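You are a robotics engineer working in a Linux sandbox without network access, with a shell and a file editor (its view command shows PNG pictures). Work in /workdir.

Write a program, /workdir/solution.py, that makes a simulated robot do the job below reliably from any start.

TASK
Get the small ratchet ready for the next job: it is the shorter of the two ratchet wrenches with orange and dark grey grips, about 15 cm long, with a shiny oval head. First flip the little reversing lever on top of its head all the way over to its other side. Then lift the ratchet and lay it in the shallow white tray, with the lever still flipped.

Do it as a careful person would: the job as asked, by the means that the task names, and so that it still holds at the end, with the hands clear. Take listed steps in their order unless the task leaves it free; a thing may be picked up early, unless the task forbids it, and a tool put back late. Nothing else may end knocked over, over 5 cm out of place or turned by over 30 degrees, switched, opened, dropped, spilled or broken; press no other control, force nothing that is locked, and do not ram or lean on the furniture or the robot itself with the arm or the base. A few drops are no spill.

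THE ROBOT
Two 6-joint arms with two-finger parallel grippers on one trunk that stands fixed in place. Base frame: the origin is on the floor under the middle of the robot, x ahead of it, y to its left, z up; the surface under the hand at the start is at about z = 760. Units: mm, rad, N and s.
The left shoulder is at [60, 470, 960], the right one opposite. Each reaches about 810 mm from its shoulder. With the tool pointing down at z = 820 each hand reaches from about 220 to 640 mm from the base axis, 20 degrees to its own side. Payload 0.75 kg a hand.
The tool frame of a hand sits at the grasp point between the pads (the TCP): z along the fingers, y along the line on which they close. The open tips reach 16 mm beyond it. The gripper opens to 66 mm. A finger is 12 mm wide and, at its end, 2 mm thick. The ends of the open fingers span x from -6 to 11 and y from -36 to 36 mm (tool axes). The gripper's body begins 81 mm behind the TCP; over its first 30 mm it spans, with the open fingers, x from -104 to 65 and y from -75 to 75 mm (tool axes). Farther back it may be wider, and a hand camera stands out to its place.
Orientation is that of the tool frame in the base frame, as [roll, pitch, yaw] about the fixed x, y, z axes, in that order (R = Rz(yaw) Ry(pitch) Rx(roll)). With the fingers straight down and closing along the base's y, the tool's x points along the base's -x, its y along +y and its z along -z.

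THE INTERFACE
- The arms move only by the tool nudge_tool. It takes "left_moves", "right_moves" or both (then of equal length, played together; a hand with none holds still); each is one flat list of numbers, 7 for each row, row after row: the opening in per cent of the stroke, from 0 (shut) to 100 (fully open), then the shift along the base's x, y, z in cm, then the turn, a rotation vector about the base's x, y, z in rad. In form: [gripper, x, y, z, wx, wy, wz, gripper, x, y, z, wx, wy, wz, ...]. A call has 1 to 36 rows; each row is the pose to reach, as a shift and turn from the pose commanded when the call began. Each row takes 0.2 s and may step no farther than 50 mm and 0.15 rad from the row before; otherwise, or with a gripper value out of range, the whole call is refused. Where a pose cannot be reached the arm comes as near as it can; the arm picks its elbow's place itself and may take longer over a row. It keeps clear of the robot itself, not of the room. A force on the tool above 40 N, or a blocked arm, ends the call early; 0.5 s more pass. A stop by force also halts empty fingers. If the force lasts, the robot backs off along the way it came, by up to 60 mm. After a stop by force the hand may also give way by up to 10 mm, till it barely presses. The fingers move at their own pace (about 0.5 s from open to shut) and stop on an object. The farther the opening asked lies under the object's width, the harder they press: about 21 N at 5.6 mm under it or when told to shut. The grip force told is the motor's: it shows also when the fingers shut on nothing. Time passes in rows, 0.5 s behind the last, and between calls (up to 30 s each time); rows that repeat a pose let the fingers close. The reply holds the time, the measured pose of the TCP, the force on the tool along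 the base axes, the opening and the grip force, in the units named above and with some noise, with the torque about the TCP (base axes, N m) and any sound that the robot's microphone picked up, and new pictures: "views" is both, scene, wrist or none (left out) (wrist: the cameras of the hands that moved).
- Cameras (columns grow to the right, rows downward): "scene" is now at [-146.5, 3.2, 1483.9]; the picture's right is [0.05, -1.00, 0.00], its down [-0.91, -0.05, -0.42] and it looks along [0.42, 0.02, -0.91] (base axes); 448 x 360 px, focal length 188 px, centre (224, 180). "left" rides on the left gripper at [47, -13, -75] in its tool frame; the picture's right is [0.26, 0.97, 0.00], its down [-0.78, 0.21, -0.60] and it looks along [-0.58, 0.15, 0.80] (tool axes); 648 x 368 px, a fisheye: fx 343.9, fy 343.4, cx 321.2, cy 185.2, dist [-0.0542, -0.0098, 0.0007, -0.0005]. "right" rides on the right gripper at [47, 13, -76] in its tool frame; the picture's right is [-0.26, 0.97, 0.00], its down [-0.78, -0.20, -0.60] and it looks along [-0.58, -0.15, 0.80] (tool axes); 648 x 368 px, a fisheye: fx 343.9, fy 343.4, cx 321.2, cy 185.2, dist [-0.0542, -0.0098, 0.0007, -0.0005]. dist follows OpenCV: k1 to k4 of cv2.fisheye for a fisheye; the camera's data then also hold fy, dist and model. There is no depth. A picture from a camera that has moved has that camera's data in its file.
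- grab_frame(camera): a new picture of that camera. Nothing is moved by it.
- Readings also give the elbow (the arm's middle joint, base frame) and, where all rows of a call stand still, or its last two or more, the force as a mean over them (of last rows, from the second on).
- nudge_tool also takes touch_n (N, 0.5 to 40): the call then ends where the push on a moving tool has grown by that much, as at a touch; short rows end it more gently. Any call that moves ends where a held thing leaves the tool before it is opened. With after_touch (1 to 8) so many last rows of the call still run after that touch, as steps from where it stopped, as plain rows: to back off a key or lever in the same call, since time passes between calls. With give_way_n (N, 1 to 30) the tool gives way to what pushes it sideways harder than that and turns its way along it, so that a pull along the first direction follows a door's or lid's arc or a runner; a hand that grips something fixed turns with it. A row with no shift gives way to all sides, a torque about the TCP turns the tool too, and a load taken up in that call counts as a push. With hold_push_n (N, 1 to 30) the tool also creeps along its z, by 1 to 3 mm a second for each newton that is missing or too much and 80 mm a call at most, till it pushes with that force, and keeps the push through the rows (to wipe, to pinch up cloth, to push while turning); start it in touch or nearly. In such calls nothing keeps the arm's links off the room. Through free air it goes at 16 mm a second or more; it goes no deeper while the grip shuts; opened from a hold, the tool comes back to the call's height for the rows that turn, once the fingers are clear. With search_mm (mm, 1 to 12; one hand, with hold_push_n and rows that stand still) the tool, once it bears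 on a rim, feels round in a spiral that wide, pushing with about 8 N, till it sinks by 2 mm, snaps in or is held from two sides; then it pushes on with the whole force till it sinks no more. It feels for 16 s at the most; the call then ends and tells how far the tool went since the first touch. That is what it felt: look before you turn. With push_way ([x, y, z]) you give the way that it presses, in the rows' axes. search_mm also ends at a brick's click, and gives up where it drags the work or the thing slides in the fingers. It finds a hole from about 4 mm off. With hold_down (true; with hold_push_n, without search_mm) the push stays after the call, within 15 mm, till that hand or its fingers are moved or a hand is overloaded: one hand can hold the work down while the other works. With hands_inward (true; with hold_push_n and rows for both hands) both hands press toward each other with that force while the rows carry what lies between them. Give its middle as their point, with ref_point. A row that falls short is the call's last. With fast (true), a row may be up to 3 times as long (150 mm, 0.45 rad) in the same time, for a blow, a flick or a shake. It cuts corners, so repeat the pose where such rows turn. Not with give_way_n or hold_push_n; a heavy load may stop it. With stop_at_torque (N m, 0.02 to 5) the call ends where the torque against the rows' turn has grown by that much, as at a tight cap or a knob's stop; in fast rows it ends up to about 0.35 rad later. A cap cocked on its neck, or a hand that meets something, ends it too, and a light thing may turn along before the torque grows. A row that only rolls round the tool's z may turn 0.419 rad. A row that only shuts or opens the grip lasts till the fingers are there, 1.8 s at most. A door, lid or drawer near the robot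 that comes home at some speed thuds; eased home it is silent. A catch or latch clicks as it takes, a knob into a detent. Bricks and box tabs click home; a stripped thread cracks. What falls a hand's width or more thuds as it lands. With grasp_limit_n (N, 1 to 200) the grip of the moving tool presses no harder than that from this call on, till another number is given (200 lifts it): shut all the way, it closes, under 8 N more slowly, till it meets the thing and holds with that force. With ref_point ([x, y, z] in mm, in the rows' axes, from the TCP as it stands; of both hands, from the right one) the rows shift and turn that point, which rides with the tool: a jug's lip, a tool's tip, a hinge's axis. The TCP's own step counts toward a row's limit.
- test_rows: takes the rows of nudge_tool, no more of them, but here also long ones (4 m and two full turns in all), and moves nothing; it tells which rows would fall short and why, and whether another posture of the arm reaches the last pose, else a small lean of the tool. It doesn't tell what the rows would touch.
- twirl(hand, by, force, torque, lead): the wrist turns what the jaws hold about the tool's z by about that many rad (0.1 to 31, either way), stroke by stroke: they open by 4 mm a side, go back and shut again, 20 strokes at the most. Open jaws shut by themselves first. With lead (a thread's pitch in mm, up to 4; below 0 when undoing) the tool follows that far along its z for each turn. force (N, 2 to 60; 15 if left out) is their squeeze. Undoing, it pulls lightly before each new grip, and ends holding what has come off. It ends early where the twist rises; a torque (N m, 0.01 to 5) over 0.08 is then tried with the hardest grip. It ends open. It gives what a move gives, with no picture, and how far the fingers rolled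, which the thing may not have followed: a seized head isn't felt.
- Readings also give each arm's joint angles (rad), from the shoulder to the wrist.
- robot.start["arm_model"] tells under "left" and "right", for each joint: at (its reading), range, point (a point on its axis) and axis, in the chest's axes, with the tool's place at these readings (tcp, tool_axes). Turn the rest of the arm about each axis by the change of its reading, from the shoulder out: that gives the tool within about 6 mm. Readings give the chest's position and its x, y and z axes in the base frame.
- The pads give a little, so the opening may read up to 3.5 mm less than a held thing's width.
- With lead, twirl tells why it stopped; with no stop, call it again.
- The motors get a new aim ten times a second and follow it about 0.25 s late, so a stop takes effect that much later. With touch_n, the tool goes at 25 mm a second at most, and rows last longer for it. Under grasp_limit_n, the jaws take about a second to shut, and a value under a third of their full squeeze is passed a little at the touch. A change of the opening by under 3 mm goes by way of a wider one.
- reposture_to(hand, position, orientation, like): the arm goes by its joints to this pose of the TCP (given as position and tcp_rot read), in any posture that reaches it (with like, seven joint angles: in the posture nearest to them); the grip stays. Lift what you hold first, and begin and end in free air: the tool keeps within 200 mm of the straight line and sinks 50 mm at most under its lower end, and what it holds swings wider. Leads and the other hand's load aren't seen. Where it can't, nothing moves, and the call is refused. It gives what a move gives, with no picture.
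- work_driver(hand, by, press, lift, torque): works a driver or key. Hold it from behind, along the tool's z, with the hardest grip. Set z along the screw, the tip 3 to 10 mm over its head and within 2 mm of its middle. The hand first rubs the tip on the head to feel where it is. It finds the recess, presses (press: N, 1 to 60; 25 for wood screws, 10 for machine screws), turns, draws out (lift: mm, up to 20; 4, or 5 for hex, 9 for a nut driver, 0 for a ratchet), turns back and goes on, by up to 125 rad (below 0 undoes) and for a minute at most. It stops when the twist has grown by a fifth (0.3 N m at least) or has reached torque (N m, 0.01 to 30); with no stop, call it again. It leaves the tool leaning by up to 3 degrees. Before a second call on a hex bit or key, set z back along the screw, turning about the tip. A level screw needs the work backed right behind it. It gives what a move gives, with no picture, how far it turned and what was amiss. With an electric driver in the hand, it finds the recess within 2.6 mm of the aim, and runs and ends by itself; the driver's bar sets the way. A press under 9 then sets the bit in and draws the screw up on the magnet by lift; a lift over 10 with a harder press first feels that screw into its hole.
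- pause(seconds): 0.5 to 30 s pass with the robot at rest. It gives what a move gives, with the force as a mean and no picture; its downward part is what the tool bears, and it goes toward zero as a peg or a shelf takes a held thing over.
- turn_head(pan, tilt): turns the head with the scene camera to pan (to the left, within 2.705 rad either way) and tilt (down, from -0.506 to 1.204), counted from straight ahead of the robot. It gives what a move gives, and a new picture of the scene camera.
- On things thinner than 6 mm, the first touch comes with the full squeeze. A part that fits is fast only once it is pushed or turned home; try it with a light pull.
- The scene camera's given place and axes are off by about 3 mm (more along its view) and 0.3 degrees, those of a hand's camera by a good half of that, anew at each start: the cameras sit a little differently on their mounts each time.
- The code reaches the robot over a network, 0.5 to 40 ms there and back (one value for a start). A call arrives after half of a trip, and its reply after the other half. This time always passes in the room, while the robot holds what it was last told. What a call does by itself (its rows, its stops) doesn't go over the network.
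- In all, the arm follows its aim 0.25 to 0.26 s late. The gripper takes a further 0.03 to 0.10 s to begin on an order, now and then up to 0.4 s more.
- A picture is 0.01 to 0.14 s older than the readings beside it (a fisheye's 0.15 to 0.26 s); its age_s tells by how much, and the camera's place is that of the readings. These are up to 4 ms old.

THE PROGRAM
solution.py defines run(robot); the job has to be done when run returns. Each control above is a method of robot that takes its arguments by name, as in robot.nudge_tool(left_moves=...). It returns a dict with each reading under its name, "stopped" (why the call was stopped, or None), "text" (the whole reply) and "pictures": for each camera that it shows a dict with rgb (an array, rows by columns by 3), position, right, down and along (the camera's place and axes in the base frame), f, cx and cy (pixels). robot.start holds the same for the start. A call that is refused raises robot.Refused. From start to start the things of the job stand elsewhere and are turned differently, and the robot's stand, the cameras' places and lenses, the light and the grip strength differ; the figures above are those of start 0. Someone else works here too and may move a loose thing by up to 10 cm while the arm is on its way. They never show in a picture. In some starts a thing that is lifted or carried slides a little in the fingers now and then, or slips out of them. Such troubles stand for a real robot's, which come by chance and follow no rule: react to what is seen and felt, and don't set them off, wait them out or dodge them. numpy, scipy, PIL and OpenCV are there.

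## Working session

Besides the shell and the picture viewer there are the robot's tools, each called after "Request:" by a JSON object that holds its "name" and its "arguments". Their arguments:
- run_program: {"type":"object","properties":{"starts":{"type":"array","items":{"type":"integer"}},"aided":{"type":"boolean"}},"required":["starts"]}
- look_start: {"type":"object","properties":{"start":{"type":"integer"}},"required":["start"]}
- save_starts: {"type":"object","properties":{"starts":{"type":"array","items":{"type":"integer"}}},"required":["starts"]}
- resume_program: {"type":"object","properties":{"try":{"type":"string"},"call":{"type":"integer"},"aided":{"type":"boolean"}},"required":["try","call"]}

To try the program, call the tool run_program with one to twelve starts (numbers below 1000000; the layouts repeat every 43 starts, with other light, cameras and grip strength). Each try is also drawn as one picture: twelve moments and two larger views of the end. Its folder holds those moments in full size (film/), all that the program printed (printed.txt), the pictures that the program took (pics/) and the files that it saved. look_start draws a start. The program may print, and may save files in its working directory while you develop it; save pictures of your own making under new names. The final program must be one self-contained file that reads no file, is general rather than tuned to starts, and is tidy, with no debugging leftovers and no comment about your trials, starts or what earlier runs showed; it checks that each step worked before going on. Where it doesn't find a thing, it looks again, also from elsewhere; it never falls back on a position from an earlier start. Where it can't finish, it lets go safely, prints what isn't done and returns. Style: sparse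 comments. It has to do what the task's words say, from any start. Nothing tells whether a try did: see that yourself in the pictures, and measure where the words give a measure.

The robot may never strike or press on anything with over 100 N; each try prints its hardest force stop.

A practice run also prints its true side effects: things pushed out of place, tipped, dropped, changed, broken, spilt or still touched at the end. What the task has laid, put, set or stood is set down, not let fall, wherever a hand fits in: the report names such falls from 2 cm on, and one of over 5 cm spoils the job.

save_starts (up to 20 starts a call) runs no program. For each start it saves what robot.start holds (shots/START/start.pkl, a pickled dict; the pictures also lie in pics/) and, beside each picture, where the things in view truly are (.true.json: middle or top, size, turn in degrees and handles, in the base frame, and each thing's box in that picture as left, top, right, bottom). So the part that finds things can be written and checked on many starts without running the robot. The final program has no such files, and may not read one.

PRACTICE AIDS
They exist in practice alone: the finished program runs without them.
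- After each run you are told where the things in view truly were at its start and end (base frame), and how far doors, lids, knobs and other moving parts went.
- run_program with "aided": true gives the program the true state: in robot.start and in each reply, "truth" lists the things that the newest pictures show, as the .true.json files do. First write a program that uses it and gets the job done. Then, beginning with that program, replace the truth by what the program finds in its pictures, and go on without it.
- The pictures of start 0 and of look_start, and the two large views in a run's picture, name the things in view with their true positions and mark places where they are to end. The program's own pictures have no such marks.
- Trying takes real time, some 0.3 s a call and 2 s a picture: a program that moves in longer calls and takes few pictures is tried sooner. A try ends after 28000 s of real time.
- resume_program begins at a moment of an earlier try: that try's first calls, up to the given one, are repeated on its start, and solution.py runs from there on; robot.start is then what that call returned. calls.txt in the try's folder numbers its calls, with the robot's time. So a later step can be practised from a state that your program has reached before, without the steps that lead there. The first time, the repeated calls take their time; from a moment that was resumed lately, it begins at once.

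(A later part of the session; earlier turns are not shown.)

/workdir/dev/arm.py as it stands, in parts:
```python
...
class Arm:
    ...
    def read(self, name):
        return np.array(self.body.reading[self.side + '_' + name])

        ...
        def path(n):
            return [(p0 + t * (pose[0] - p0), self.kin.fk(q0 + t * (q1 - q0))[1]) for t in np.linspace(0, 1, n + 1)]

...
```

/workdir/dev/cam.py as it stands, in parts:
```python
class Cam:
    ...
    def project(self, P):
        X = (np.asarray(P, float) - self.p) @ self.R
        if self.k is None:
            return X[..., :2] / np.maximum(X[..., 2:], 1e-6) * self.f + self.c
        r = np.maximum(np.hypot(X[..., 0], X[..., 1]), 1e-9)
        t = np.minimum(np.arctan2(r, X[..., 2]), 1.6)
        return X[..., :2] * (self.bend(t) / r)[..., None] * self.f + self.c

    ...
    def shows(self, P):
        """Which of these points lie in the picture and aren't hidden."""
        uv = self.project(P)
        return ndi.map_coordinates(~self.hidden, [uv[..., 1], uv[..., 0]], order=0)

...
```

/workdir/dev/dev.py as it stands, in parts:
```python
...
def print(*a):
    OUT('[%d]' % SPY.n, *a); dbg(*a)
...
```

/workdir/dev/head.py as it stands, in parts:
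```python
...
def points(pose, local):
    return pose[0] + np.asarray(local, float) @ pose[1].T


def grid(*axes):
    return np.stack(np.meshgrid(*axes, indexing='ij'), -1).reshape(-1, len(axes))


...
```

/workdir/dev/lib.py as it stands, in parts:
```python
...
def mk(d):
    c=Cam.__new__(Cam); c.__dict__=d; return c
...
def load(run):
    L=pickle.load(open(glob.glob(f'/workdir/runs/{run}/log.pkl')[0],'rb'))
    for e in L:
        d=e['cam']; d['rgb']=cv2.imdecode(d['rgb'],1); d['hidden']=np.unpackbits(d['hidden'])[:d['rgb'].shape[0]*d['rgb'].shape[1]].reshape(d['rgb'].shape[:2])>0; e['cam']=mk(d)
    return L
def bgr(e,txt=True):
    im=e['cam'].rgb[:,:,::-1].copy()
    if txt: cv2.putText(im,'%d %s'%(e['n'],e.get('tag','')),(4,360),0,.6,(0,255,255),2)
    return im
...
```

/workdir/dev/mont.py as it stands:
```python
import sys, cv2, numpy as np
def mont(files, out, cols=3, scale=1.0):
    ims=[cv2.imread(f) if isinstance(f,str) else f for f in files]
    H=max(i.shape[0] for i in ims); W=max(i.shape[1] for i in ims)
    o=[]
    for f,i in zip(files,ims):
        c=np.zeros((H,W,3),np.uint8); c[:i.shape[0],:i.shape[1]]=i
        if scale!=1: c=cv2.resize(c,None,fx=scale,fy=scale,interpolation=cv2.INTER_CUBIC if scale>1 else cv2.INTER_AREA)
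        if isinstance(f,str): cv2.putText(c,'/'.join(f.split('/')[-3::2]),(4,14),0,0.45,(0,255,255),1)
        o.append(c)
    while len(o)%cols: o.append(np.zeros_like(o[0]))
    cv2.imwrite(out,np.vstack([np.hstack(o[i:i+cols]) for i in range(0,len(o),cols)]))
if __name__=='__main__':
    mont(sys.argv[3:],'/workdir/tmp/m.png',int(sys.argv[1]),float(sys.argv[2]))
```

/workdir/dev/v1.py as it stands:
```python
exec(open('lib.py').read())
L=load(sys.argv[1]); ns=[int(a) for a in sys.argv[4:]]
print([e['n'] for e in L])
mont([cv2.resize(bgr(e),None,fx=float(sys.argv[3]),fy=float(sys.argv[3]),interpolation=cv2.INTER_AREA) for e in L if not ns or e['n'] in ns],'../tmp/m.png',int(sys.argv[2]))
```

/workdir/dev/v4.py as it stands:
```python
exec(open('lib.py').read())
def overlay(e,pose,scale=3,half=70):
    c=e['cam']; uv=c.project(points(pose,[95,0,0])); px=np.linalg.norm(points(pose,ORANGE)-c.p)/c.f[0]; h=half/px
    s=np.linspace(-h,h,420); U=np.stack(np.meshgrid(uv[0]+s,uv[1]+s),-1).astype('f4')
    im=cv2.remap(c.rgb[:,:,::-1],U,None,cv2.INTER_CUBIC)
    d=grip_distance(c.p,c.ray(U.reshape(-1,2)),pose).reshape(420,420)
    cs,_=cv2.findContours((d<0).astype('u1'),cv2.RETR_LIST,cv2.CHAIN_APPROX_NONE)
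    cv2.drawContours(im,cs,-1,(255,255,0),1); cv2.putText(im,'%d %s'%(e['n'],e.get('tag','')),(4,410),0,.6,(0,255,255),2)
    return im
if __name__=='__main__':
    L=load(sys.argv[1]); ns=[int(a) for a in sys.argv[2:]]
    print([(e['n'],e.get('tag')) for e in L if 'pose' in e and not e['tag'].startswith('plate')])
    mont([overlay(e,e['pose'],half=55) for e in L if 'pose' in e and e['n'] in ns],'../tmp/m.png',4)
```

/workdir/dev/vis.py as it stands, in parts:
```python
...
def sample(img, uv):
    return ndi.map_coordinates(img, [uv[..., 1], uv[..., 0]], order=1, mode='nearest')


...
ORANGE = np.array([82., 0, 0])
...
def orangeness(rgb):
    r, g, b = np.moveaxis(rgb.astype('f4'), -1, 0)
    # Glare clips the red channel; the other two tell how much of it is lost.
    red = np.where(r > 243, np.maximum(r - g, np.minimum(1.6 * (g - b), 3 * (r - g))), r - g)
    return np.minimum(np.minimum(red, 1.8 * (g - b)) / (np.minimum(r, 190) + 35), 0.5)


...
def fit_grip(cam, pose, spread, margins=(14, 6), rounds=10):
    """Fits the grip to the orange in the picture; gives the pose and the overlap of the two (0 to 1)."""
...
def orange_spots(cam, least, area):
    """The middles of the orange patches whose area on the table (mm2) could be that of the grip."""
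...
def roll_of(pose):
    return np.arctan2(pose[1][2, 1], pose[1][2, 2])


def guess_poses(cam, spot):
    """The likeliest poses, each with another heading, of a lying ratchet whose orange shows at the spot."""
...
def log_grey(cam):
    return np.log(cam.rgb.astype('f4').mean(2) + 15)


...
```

View /workdir/runs/029_start91/film.png

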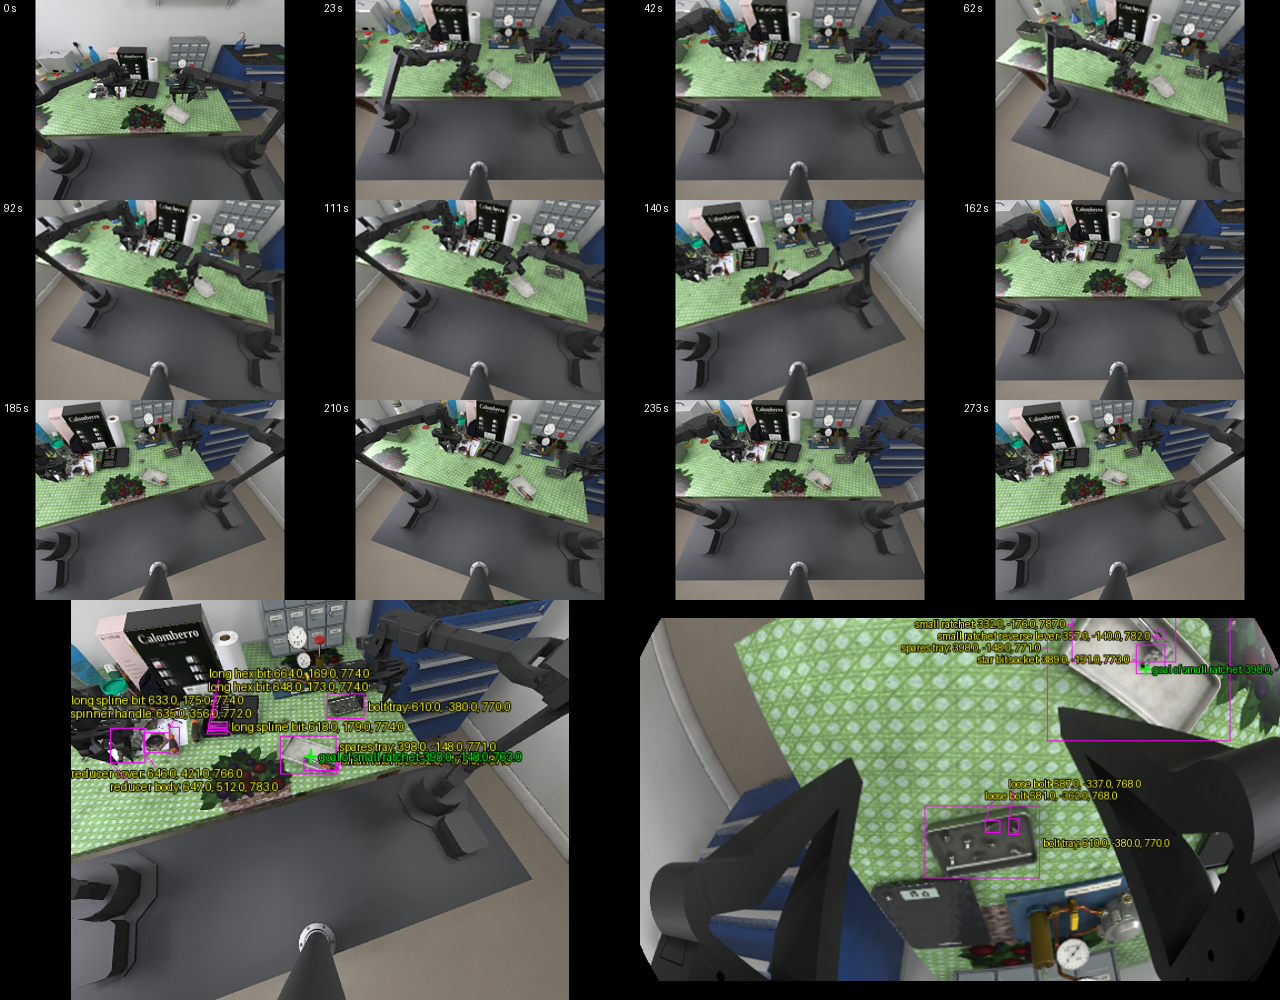

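```bash
cd /workdir/dev; python3 v1.py 029_start91 3 0.8 34 58 61 70 74 77 87 105 113
```

```text
[4, 6, 8, 10, 11, 13, 15, 17, 25, 30, 32, 34, 36, 44, 56, 58, 61, 70, 74, 77, 83, 87, 90, 96, 101, 103, 105, 109, 111, 113, 117, 119, 121, 125, 127, 129, 133, 135, 137, 141, 143, 145, 149, 151, 153, 157, 159, 161]
```

View /workdir/tmp/m.png

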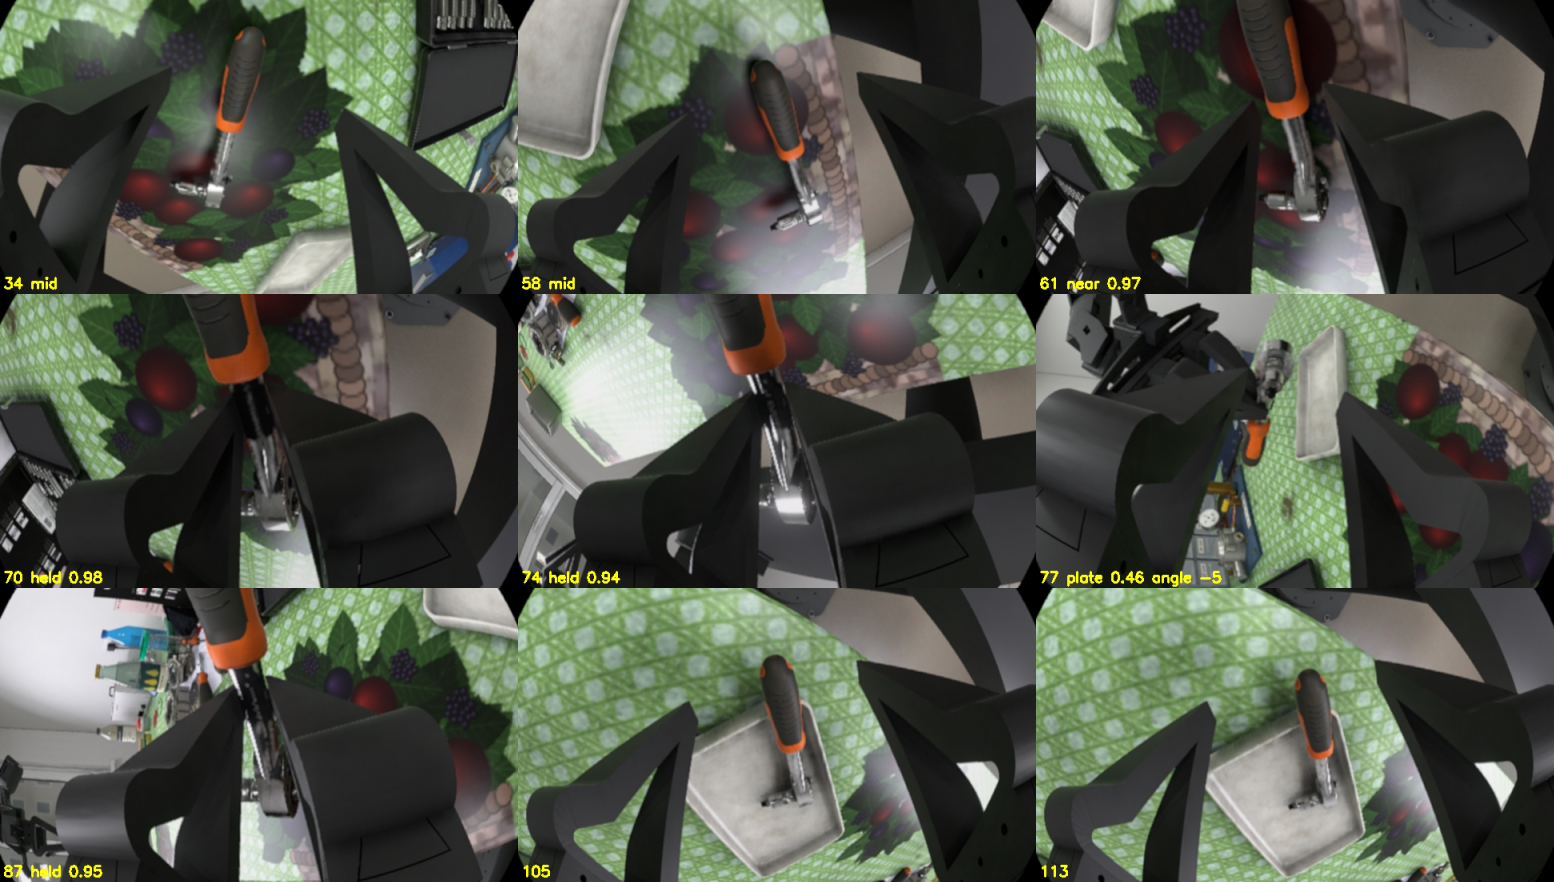

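```bash
cd /workdir/dev; for d in ../runs/02[2-9]_*; do echo -n "$(basename $d): "; grep -E 'held 0\.[89]|held 1' $d/dbg.txt | sed -E 's/^\[([0-9]+)\].*tool \[ *([-0-9.]+) +([-0-9.]+) +([-0-9.]+) *\] X \[ *([-0-9.]+) +([-0-9.]+) +([-0-9.]+) *\].*/\1:(\2,\4,\7)/' | head -6 | tr '\n' ' '; echo; done | cut -c1-150
```

```text
022_start19: 
022_start22: 
022_start35: 
022_start4: 
023_start48: 25:(2.,8.5,4.5) 47:(0.6,7.5,1.5) 52:(0.3,8.5,1.5) 85:(0.3,7.9,0.6) 
023_start49: 24:(1.9,8.8,-3.1) 31:(2.,11.6,-4.5) 62:(1.6,12.7,-5.8) 
023_start50: 24:(3.7,7.6,2.6) 47:(-0.3,8.,2.6) 52:(-0.1,10.,0.4) 87:(-0.1,10.1,-0.9) 
023_start51: 24:(-0.3,6.3,0.6) 29:(-0.3,8.2,-1.1) 63:(-0.9,7.4,-2.5) 
023_start52: 24:(1.2,6.3,2.8) 46:(1.3,10.4,-0.8) 51:(1.2,11.9,-2.2) 99:(1.3,12.7,-4.8) 
023_start53: 23:(2.1,7.,2.7) 48:(3.5,7.7,-1.7) 54:(3.4,9.6,-3.2) 90:(2.2,8.9,-5.1) 
023_start54: 25:(-1.,8.1,1.8) 30:(-0.7,9.5,0.5) 82:(-0.8,7.8,2.7) 115:(-0.9,7.8,2.5) 
023_start55: 25:(-0.5,8.1,-0.4) 32:(-0.3,9.3,-1.8) 66:(-0.4,9.2,-3.9) 
023_start56: 24:(0.5,8.1,3.5) 45:(3.1,8.6,1.8) 49:(3.3,10.2,0.8) 82:(3.3,10.1,0.5) 
023_start57: 24:(0.7,8.5,2.7) 48:(2.5,6.7,-0.1) 53:(3.,8.2,-2.) 100:(-5.2,8.8,-9.5) 
023_start58: 24:(-1.1,9.,4.8) 29:(-1.1,9.,5.) 76:(-1.1,7.4,7.2) 
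023_start59: 24:(-2.4,8.1,2.4) 47:(5.5,6.6,0.5) 52:(5.4,9.4,-1.7) 93:(4.7,8.6,-2.9) 
024_start60: 25:(0.2,7.4,1.6) 49:(1.1,8.4,-0.5) 54:(1.3,9.2,-1.7) 88:(1.3,8.9,-3.1) 
024_start61: 26:(-1.4,9.4,0.8) 31:(-1.4,11.4,-0.9) 67:(-0.8,13.3,-3.5) 
024_start63: 25:(-3.1,6.5,3.7) 47:(3.7,5.8,-0.3) 52:(4.,7.5,-1.8) 93:(3.7,7.1,-3.7) 
024_start64: 25:(0.8,6.3,2.3) 48:(-0.2,8.1,-0.9) 53:(1.2,11.9,-3.1) 86:(1.,12.5,-3.4) 
024_start66: 23:(-1.2,6.8,-0.1) 28:(-0.8,8.5,-2.4) 62:(-2.,7.5,-4.9) 
024_start67: 24:(-1.2,7.,2.1) 46:(-0.1,5.6,0.6) 51:(-0.8,6.6,-0.6) 87:(-0.3,5.1,-1.) 
024_start68: 
024_start69: 23:(-1.2,7.1,3.2) 28:(-1.7,9.5,1.7) 75:(-5.6,1.7,-0.5) 
024_start70: 25:(1.1,8.8,1.1) 49:(-0.6,8.6,0.7) 54:(-0.4,9.9,-1.1) 90:(-0.3,10.3,-2.8) 
024_start71: 25:(0.6,7.4,1.1) 45:(1.7,7.1,4.7) 50:(1.6,9.9,3.9) 91:(1.3,9.,3.5) 
024_start72: 27:(2.1,11.,-8.9) 50:(-0.,9.2,-2.9) 55:(-0.1,11.3,-4.7) 105:(-0.4,11.5,-6.) 
024_start73: 24:(0.6,7.9,0.3) 45:(-2.9,7.9,-0.6) 50:(-3.1,9.3,-1.5) 85:(-6.1,9.1,-5.7) 
028_start68: 34:(1.,15.3,0.) 60:(0.7,9.7,-1.9) 66:(0.8,10.6,-3.3) 101:(0.1,11.,-5.2) 
028_start74: 26:(-6.6,10.8,0.8) 50:(2.7,3.9,0.4) 55:(2.8,5.,-1.8) 88:(2.8,5.6,-3.9) 
028_start75: 26:(-0.9,8.1,0.6) 47:(-1.4,7.7,-3.) 52:(-1.,10.1,-5.4) 88:(-5.2,6.7,-7.1) 
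028_start76: 23:(-1.8,9.4,2.9) 49:(-1.9,7.3,-1.2) 54:(-1.8,9.3,-3.1) 103:(-8.2,5.5,-6.5) 
028_start77: 36:(-5.8,10.5,-0.8) 61:(1.2,7.7,-0.9) 66:(1.4,9.4,-2.6) 101:(1.,9.3,-3.9) 
028_start79: 24:(-1.,6.5,4.2) 46:(0.6,6.6,-1.7) 51:(0.8,7.8,-3.5) 85:(0.3,6.8,-5.1) 
028_start80: 24:(2.,7.8,4.) 48:(4.3,5.9,3.6) 54:(4.,10.2,1.3) 90:(4.1,9.5,0.6) 
028_start81: 24:(0.9,7.1,2.5) 48:(3.4,5.,0.1) 52:(3.3,6.3,-2.6) 86:(2.2,3.5,-3.1) 
028_start82: 26:(1.7,8.,6.2) 49:(2.7,7.3,1.4) 55:(2.4,9.2,-0.8) 90:(2.4,9.4,-1.5) 
028_start83: 24:(3.2,6.4,6.5) 49:(2.3,5.8,-0.9) 54:(2.7,7.2,-2.9) 99:(1.3,5.2,-4.1) 
028_start84: 25:(-1.2,7.8,0.7) 47:(1.8,6.5,1.4) 52:(1.1,6.9,-0.5) 85:(1.3,6.5,-1.1) 
028_start85: 24:(2.4,7.7,-2.8) 29:(2.5,9.2,-3.9) 65:(0.4,7.5,-7.7) 
029_start86: 24:(-0.6,8.7,-5.5) 29:(-0.6,9.8,-6.3) 61:(-0.7,9.7,-6.9) 84:(-0.9,8.9,-0.7) 89:(-0.8,9.6,-1.6) 120:(-0.9,10.1,-3.1) 
029_start87: 24:(-0.4,8.1,0.4) 45:(-2.8,8.,0.3) 50:(-2.3,9.8,-2.1) 84:(-1.7,11.6,-3.1) 
029_start88: 24:(1.5,6.7,-0.) 29:(2.2,7.8,-2.1) 61:(1.,7.1,-4.2) 84:(1.4,8.,2.9) 88:(1.8,7.4,4.1) 156:(3.5,4.7,7.8) 
029_start89: 25:(0.5,7.,1.8) 30:(0.8,8.4,1.9) 338:(-4.8,9.7,3.3) 344:(-4.6,10.7,1.4) 412:(-8.1,10.4,-1.5) 412:(-3.1,12.5,-16.1) 
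029_start90: 27:(-1.2,9.5,3.3) 55:(1.7,7.,1.2) 61:(1.5,7.6,0.6) 103:(2.3,9.,-0.) 
029_start91: 44:(1.3,8.7,0.7) 70:(-0.9,7.5,4.7) 74:(1.8,11.8,0.3) 87:(1.6,13.6,-1.8) 
029_start92: 24:(1.6,9.6,-4.9) 30:(1.9,11.6,-5.7) 64:(1.7,12.2,-6.8) 
029_start93: 44:(2.4,8.5,3.1) 67:(3.8,7.1,-0.1) 72:(3.7,9.,-1.8) 105:(3.,9.1,-2.7) 
029_start94: 24:(-0.5,6.8,1.3) 29:(-1.4,6.8,0.6) 67:(-1.1,6.6,0.4) 
029_start95: 28:(-0.,9.,3.6) 51:(0.,7.2,0.1) 56:(0.2,10.2,-2.6) 92:(-0.1,10.3,-4.6) grep: ../runs/022_start19/dbg.txt: No such file or directory
grep: ../runs/022_start22/dbg.txt: No such file or directory
grep: ../runs/022_start35/dbg.txt: No such file or directory
grep: ../runs/022_start4/dbg.txt: No such file or directory
```

```bash
cd /workdir/dev; sed -n '/fire D/,/\[98\] Tr/p' ../runs/029_start92/dbg.txt | grep -v 'held 0.00' | cut -c1-150; echo; sed -n '/fire C/,/\[147\] Tr/p' ../runs/029_start89/dbg.txt | grep -v 'held 0.00' | cut -c1-150; cat > v5.py <<'E'
exec(open('lib.py').read())
ims=[]
for a in sys.argv[3:]:
    run,ns=a.split(':'); ns=[int(n) for n in ns.split(',')]
    ims+=[cv2.resize(bgr(e),None,fx=float(sys.argv[2]),fy=float(sys.argv[2]),interpolation=cv2.INTER_AREA) for e in load(run) if e['n'] in ns]
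mont(ims,'../tmp/m.png',int(sys.argv[1]))
E
```

```text
[65] fire D
[68] Trouble: the ratchet has slipped out of the fingers
[73] tray match 1.61
[73] tray [ 440.1 -208.   782. ] yaw 46.1 true []
[73] places 208.0 [ 399.7 -196.4  777. ] [514.6 242.3 777. ] [ 397. -197.  777.] [516.9 243.2 777. ] [268.   0. 771.] [268. 130. 771.]
[75]   spot [ 391.5 -194.6  777. ] overlap 1.00 height -1 pitch -0.01 seen 1.00
[75]   spot [ 391.5 -194.6  777. ] overlap 0.67 height -15 pitch -0.05 seen 1.00
[77]   spot [ 393.4 -191.3  777. ] overlap 0.99 height -3 pitch -0.04 seen 1.00
[77]   spot [ 393.4 -191.3  777. ] overlap 0.68 height -18 pitch 0.00 seen 1.00
[77] mid right shank in tool [-86.2   1.9  84.9] X [57.3  0.1  1.5] roll 42 at [ 422.5 -164.6  769.8] true None lever None
[80] near 0.99 right shank in tool [-31.2  -6.5  37.7] X [57.2 -0.8  2.3] roll 45 at [ 428.  -167.4  773.2] true None lever None
[82] touch True left 1.2 [-5.5 -3.4 -0.4]
[82] miss [0.8 0.3 0. ]
[83] width 20.1
[83] Trouble: the fingers missed the shank
[88] tray match 1.65
[88] tray [ 443.2 -210.9  782. ] yaw 44.1 true []
[88] places 208.0 [ 402.  -197.5  777. ] [515.7 242.8 777. ] [588.6 255.9 777. ] [ 399.8 -198.8  777. ] [517.3 244.3 777. ] [587.  255.3 777. ]
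[90]   spot [ 400.3 -195.6  777. ] overlap 0.99 height -0 pitch 0.03 seen 1.00
[90]   spot [ 400.3 -195.6  777. ] overlap 0.84 height -19 pitch -0.01 seen 1.00
[92]   spot [ 395.9 -193.5  777. ] overlap 0.98 height -2 pitch -0.01 seen 1.00
[92]   spot [ 395.9 -193.5  777. ] overlap 0.80 height -15 pitch -0.05 seen 1.00
[92] mid right shank in tool [-99.9   2.1  96.6] X [57.3 -0.3 -0.6] roll 23 at [ 424.6 -165.8  769.3] true None lever None
[95] near 0.98 right shank in tool [-41.6  -5.9  43.2] X [57.3 -0.2  0.4] roll 25 at [ 429.9 -168.7  771.4] true None lever None
[97] touch True left 2.7 [-0.7 -0.7 -0.8]
[97] miss [3.  0.6 0. ]
[98] width 20.4
[98] Trouble: the fingers missed the shank

[80] fire C
[81]    > heard: thud
[83] Trouble: the ratchet has slipped out of the fingers
[88] tray match 1.85
[88] tray [444.7 -62.8 782. ] yaw 175.9 true []
[88] places 211.0 [283.7 -79.9 777. ] [516.3 393.7 777. ] [283.2 -79.  777. ] [518.6 393.5 777. ] [271.   0. 771.] [271. 130. 771.]
[91]   spot [298.4 -87.2 777. ] overlap 0.99 height -10 pitch -0.08 seen 1.00
[91]   spot [298.4 -87.2 777. ] overlap 0.55 height -10 pitch 0.00 seen 1.00
[94]   spot [286.5 -81.2 777. ] overlap 0.87 height -1 pitch -0.07 seen 1.00
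[94]   spot [286.5 -81.2 777. ] overlap 0.60 height -12 pitch -0.18 seen 1.00
[94] mid right shank in tool [-81.3  -3.2  67.7] X [57.2 -2.4  1.2] roll -100 at [ 280.1 -103.6  772.4] true None lever None
[97] near 0.92 right shank in tool [-32.    1.6  43.2] X [57.3 -0.2  2.1] roll -102 at [ 281.6 -105.6  770.1] true None lever None
[100] touch True left 17.7 [-3.2 -7.7  0. ]
[101]    > right hand out of reach, approached as far as the arm can: row 5 (row 5: the arm would meet the robot's body; short by 6.0 mm and 0.0 rad)
[101] touch True left 7.4 [0.2 2.4 2.6]
[102]    > right hand out of reach, approached as far as the arm can: row 3 (row 3: the arm would meet the robot's body; short by 6.0 mm and 0.0 rad)
[102] touch True left 7.6 [-2.  -5.4 -0.8]
[103]    > right hand out of reach, approached as far as the arm can: row 3 (row 3: the arm would meet the robot's body; short by 6.0 mm and 0.0 rad)
[103] touch True left 7.6 [-2.4 -8.4  0.2]
[103] miss [-5.4 -0.2 -0.1]
[106] touch True left 14.2 [-0.1 -0.2 -2. ]
[107]    > right hand out of reach, approached as far as the arm can: row 4 (row 4: the arm would meet the robot's body; short by 4.0 mm and 0.0 rad)
[107] touch False left 7.7 [-1.7 -0.8  9.4]
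[108]    > right hand out of reach, approached as far as the arm can: row 1 (row 1: the arm would meet the robot's body; short by 4.0 mm and 0.0 rad)
[108] touch False left 7.7 [-3.3 -1.7 10.4]
[109]    > right hand out of reach, approached as far as the arm can: row 1 (row 1: the arm would meet the robot's body; short by 4.0 mm and 0.0 rad)
[109] touch False left 7.6 [-3.1 -1.5 11.4]
[110]    > right hand out of reach, approached as far as the arm can: row 1 (row 1: the arm would meet the robot's body; short by 5.0 mm and 0.0 rad)
[110] touch False left 7.6 [-2.8 -1.7 10.2]
[111]    > right hand out of reach, approached as far as the arm can: row 1 (row 1: the arm would meet the robot's body; short by 5.0 mm and 0.0 rad)
[111] touch False left 7.6 [-3.  -2.  11.1]
[111] Trouble: the right hand does not come down where it should
[117] tray match 1.84
[117] tray [447.6 -63.4 782. ] yaw 176.3 true []
[117] places 214.0 [285.7 -79.9 777. ] [519.9 393.6 777. ] [592.9 404.4 777. ] [286.1 -76.1 777. ] [521.5 393.8 777. ] [591.6 292.5 777. ]
[119]   spot [291.2 -90.1 777. ] overlap 0.95 height -11 pitch 0.06 seen 1.00
[119]   spot [291.2 -90.1 777. ] overlap 0.68 height -8 pitch -0.22 seen 1.00
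[122]   spot [286.2 -81.6 777. ] overlap 0.90 height -1 pitch -0.07 seen 1.00
[122]   spot [286.2 -81.6 777. ] overlap 0.62 height -14 pitch -0.20 seen 1.00
[122] mid right shank in tool [-100.2   -6.6   73.6] X [57.3 -0.7  2.1] roll -100 at [ 279.9 -104.   772.6] true None lever None
[125] near 0.88 right shank in tool [-40.    1.3  46.1] X [57.2 -1.3  3.2] roll -102 at [ 281.8 -103.4  773.6] true None lever None
[128]    > right hand out of reach, approached as far as the arm can: row 7 (row 7: the arm would meet the robot's body; short by 4.0 mm and 0.0 rad)
[128] touch True left 4.1 [-2.6 -5.9  0.5]
[128] miss [-5.5 -0.8 -0.4]
[131] touch True left 12.1 [-1.4 -7.   0.4]
[132]    > right hand out of reach, approached as far as the arm can: row 5 (row 5: the arm would meet the robot's body; short by 7.0 mm and 0.0 rad)
[132] touch False left 3.9 [0.1 2.  7. ]
[133]    > right hand out of reach, approached as far as the arm can: row 1 (row 1: the arm would meet the robot's body; short by 4.0 mm and 0.0 rad)
[133] touch False left 3.8 [-0.5  1.7  9. ]
[134]    > right hand out of reach, approached as far as the arm can: row 1 (row 1: the arm would meet the robot's body; short by 5.0 mm and 0.0 rad)
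[134] touch False left 3.8 [-0.2  1.9  9.1]
[135]    > right hand out of reach, approached as far as the arm can: row 1 (row 1: the arm would meet the robot's body; short by 5.0 mm and 0.0 rad)
[135] touch False left 3.8 [-0.7  1.3  9.7]
[136]    > right hand out of reach, approached as far as the arm can: row 1 (row 1: the arm would meet the robot's body; short by 5.0 mm and 0.0 rad)
[136] touch False left 3.8 [-1.2 -0.1  9.8]
[136] Trouble: the right hand does not come down where it should
[142] tray match 1.84
[142] tray [446.6 -62.8 782. ] yaw 175.8 true []
[142] places 211.0 [284.2 -79.1 777. ] [518.5 393.8 777. ] [591.  404.8 777. ] [284.5 -79.8 777. ] [519.6 392.9 777. ] [591.7 404.9 777. ]
[144]   spot [292.2 -90.9 777. ] overlap 0.93 height -12 pitch -0.01 seen 1.00
[144]   spot [292.2 -90.9 777. ] overlap 0.69 height -11 pitch -0.23 seen 1.00
[147]   spot [287.5 -81.3 777. ] overlap 0.85 height 0 pitch -0.05 seen 1.00
[147]   spot [287.5 -81.3 777. ] overlap 0.46 height -7 pitch -0.04 seen 1.00
[147] Trouble: the ratchet is not where it was seen
```

```bash
cd /workdir/dev; for s in 68 77 74; do sed -n '/mid /,/held /p' ../runs/028_start$s/dbg.txt | sed '/held /q' | cut -c1-130; echo; done; python3 v5.py 3 0.8 029_start92:77,80,95 029_start89:94,97,147 028_start68:34 028_start77:36 028_start74:26
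```

```text
[16] mid left shank in tool [-95.4  -6.   84.9] X [57.2 -0.5 -2.6] roll -25 at [412.9 182.4 761.4] true None lever None
[19] near 0.99 left shank in tool [-30.7   4.4  36.1] X [57.3  1.  -0.5] roll -26 at [410.7 178.6 766.7] true None lever None
[22] touch True left 4.5 [-2.4  2.9  0.5]
[22] miss [-6.6 -2.7  0. ]
[25] touch True left 4.6 [-3.   1.4  0.8]
[25] miss [-7.8 -2.4  0. ]
[28] touch True left 10.4 [-1.8  0.9 -1.4]
[29] touch True left 4.4 [-4.5  2.5  0.1]
[29] miss [-6.  -2.1  0. ]
[32] width 10.8
[34] held 0.99 left shank in tool [ 1.   0.1 15.3] X [57.3  1.8  0. ] roll -29 at [411.1 178.  817.1] true None lever None

[16] mid left shank in tool [-109.    -0.2  109.6] X [56.9 -1.   6.5] roll -30 at [431.5  84.7 766. ] true None lever None
[18] near 0.97 left shank in tool [-45.9  -2.4  45.1] X [57.3  0.3 -1.1] roll -32 at [433.2  88.9 768.9] true None lever None
[21] touch True left 5.4 [ 0.7 -1.8  2.5]
[22] touch True left 5.5 [-0.5  0.2  1. ]
[22] miss [5.1 2.7 0. ]
[25] touch True left 6.0 [0.1 1.1 2.4]
[26] touch True left 6.1 [-5.5  4.9  0.1]
[27] touch True left 6.1 [-2.3  4.3  1.9]
[27] miss [-6.   6.2  0. ]
[30] touch True left 6.1 [0.7 0.7 1.1]
[31] touch True left 6.1 [ 0.5 -0.8  1.6]
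[32] touch True left 6.1 [-2.4  2.6  0.5]
[32] miss [-3.2  3.8  0. ]
[33] width 11.0
[36] held 0.98 left shank in tool [-5.8  0.6 10.5] X [57.3 -0.2 -0.8] roll -30 at [437.3  90.  823.8] true None lever None

[16] mid left shank in tool [-84.7  -1.7  88.5] X [57.3  0.4  0.5] roll -25 at [421.6 141.3 766.4] true None lever None
[19] near 0.99 left shank in tool [-32.8   0.9  38.8] X [57.3  0.4  0.5] roll -26 at [418.7 141.3 767.5] true None lever None
[22] touch True left 4.0 [-8.7  7.7  0.1]
[22] miss [-4.5 -4.2  0. ]
[23] width 10.7
[26] held 0.99 left shank in tool [-6.6  0.6 10.8] X [57.3  0.3  0.8] roll -26 at [417.4 135.5 822.3] true None lever None
```

View /workdir/tmp/m.png

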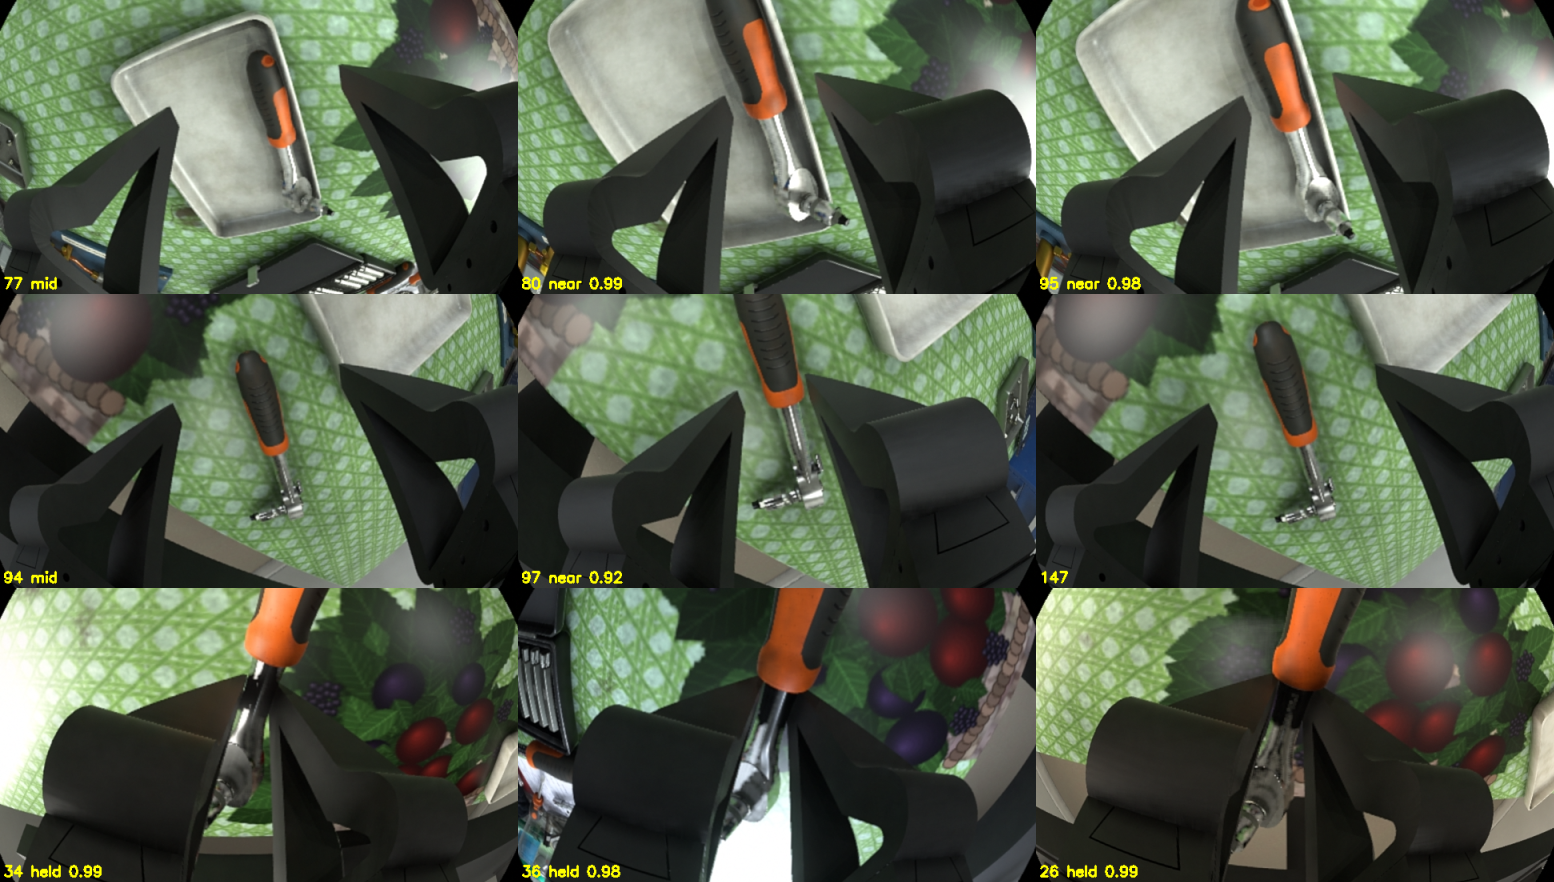

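```bash
cd /workdir/dev; cat > t23.py <<'E'
exec(open('lib.py').read())
import os
S=[]
for run in sorted(os.listdir('/workdir/runs')):
    if not os.path.exists(f'/workdir/runs/{run}/log.pkl') or run<'017': continue
    L=load(run); k=0
    for e in L:
        if e.get('tag','').startswith(('mid','near')) and abs(e['pose'][1][2,2])<0.5:
            k+=1
            if k<=8: S.append(dict(run=run,n=e['n'],cam=e['cam'].__dict__,pose=e['pose'],tag=e['tag']))
pickle.dump(S,open('../tmp/side.pkl','wb'))
print(len(S),[(s['run'],s['n']) for s in S])
E
python3 t23.py; cat > t24.py <<'E'
exec(open('lib.py').read())
S=pickle.load(open('../tmp/side.pkl','rb'))
ims=[]
for s in S:
    c=mk(s['cam']); pose=s['pose']
    x,z=np.meshgrid(np.arange(-20,25,.25),np.arange(-45,45,.25),indexing='ij')
    im=cv2.remap(c.rgb[:,:,::-1],c.project(points(pose,np.stack([x,0*x,z],-1))).astype('f4'),None,cv2.INTER_CUBIC)
    sc=[]
    for sg in (1,-1):
        P=points(pose,grid(np.arange(-9,9.1,1),[0],sg*np.arange(13,34,1.)))
        g=sample(log_grey(c),c.project(P)).reshape(19,-1)
        sc.append((np.abs(np.diff(g,axis=0)).mean(),g.std(0).mean(),c.shows(P).mean()))
    cv2.putText(im,'%s %d %.0f'%(s['run'][1:3]+s['run'][9:],s['n'],np.degrees(roll_of(pose))),(2,14),0,.5,(0,255,255),1)
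    cv2.putText(im,'%.3f %.2f %.1f | %.3f %.2f %.1f'%(*sc[1],*sc[0]),(2,172),0,.55,(0,255,255),1)
    ims.append(im)
mont(ims[:32],'../tmp/m.png',4)
E
python3 t24.py
```

```text
14 [('020_start35', 176), ('020_start35', 179), ('029_start89', 94), ('029_start89', 97), ('029_start89', 122), ('029_start89', 125), ('029_start89', 157), ('029_start89', 160), ('029_start89', 185), ('029_start89', 188), ('029_start91', 34), ('029_start91', 36), ('029_start91', 58), ('029_start91', 61)]
```

View /workdir/tmp/m.png

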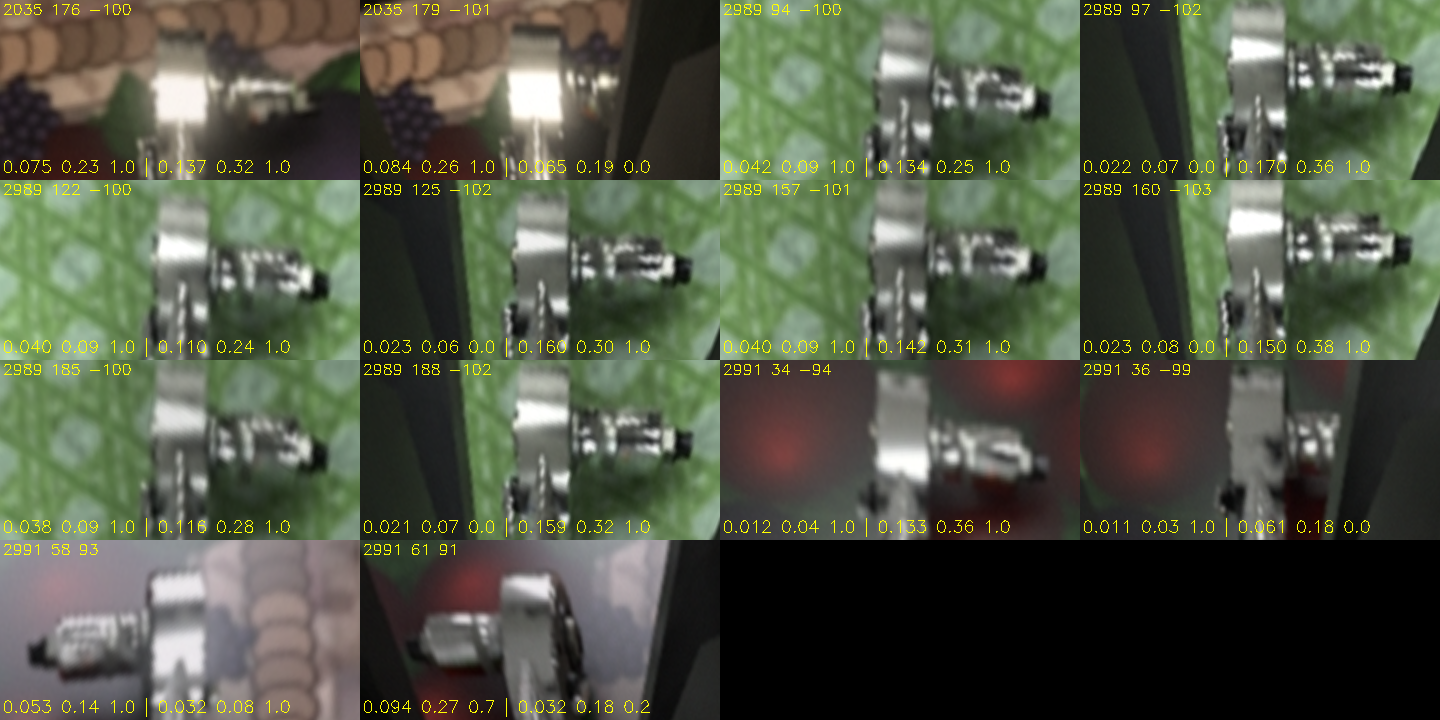

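```bash
cd /workdir/dev; cat > t25.py <<'E'
exec(open('v4.py').read().split("if __name__")[0])
dbg=print
ims=[]
for run,ns,near in (('029_start91',(105,113),[325,-180,777]),('029_start89',(94,147),[287,-81,777])):
  for e in load(run):
    if e['n'] in ns:
        c=e['cam']; print(run,e['n'],'spots',orange_spots(c,.27,(20,1600)), len(orange_spots(c,.27,(110,1600))),len(orange_spots(c,.27,(70,1600))))
        sp=min(orange_spots(c,.27,(50,1600)),key=lambda s:np.linalg.norm(s-near))
        tries = [fit_grip(c, pose, [12, 12, 12, 1, 0.1, 0.2], (14,), 5) for pose in guess_poses(c, sp)]
        pose,ov=fit_grip(c,max(tries,key=lambda t:t[1])[0],[12,12,12,1,.05,.1]); print(ov,points(pose,ORANGE),pose[1][:,0],np.degrees(roll_of(pose)))
        ims.append(overlay(e,pose,half=55))
        c2=copy.copy(c); o=np.clip(orangeness(c.rgb)*500,0,255).astype('u1'); c2.rgb=np.dstack([o]*3); ims.append(overlay(dict(e,cam=c2),pose,half=55))
mont(ims,'../tmp/m.png',4)
E
python3 t25.py
```

```text
029_start91 105 spots [array([ 335.38, -166.15,  777.  ]), array([580.  , 376.51, 777.  ])] 2 2
0.7614678899082569 [ 320.69 -182.09  779.79] [-0.72 -0.7  -0.05] 80.25419397479897
029_start91 113 spots [array([ 336.59, -163.85,  777.  ]), array([584.43, 388.86, 777.  ])] 1 2
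0.8809523809523809 [ 322.82 -176.04  775.18] [-0.73 -0.68 -0.09] 82.23874412258851
029_start89 94 spots [array([286.5 , -81.19, 777.  ])] 1 1
0.8651162790697674 [293.9  -69.37 769.92] [ 0.37  0.93 -0.07] 80.33989103982614
029_start89 147 spots [array([287.48, -81.26, 777.  ])] 1 1
0.8540145985401459 [294.69 -68.23 771.43] [ 0.37  0.93 -0.05] 79.99025721870844
```

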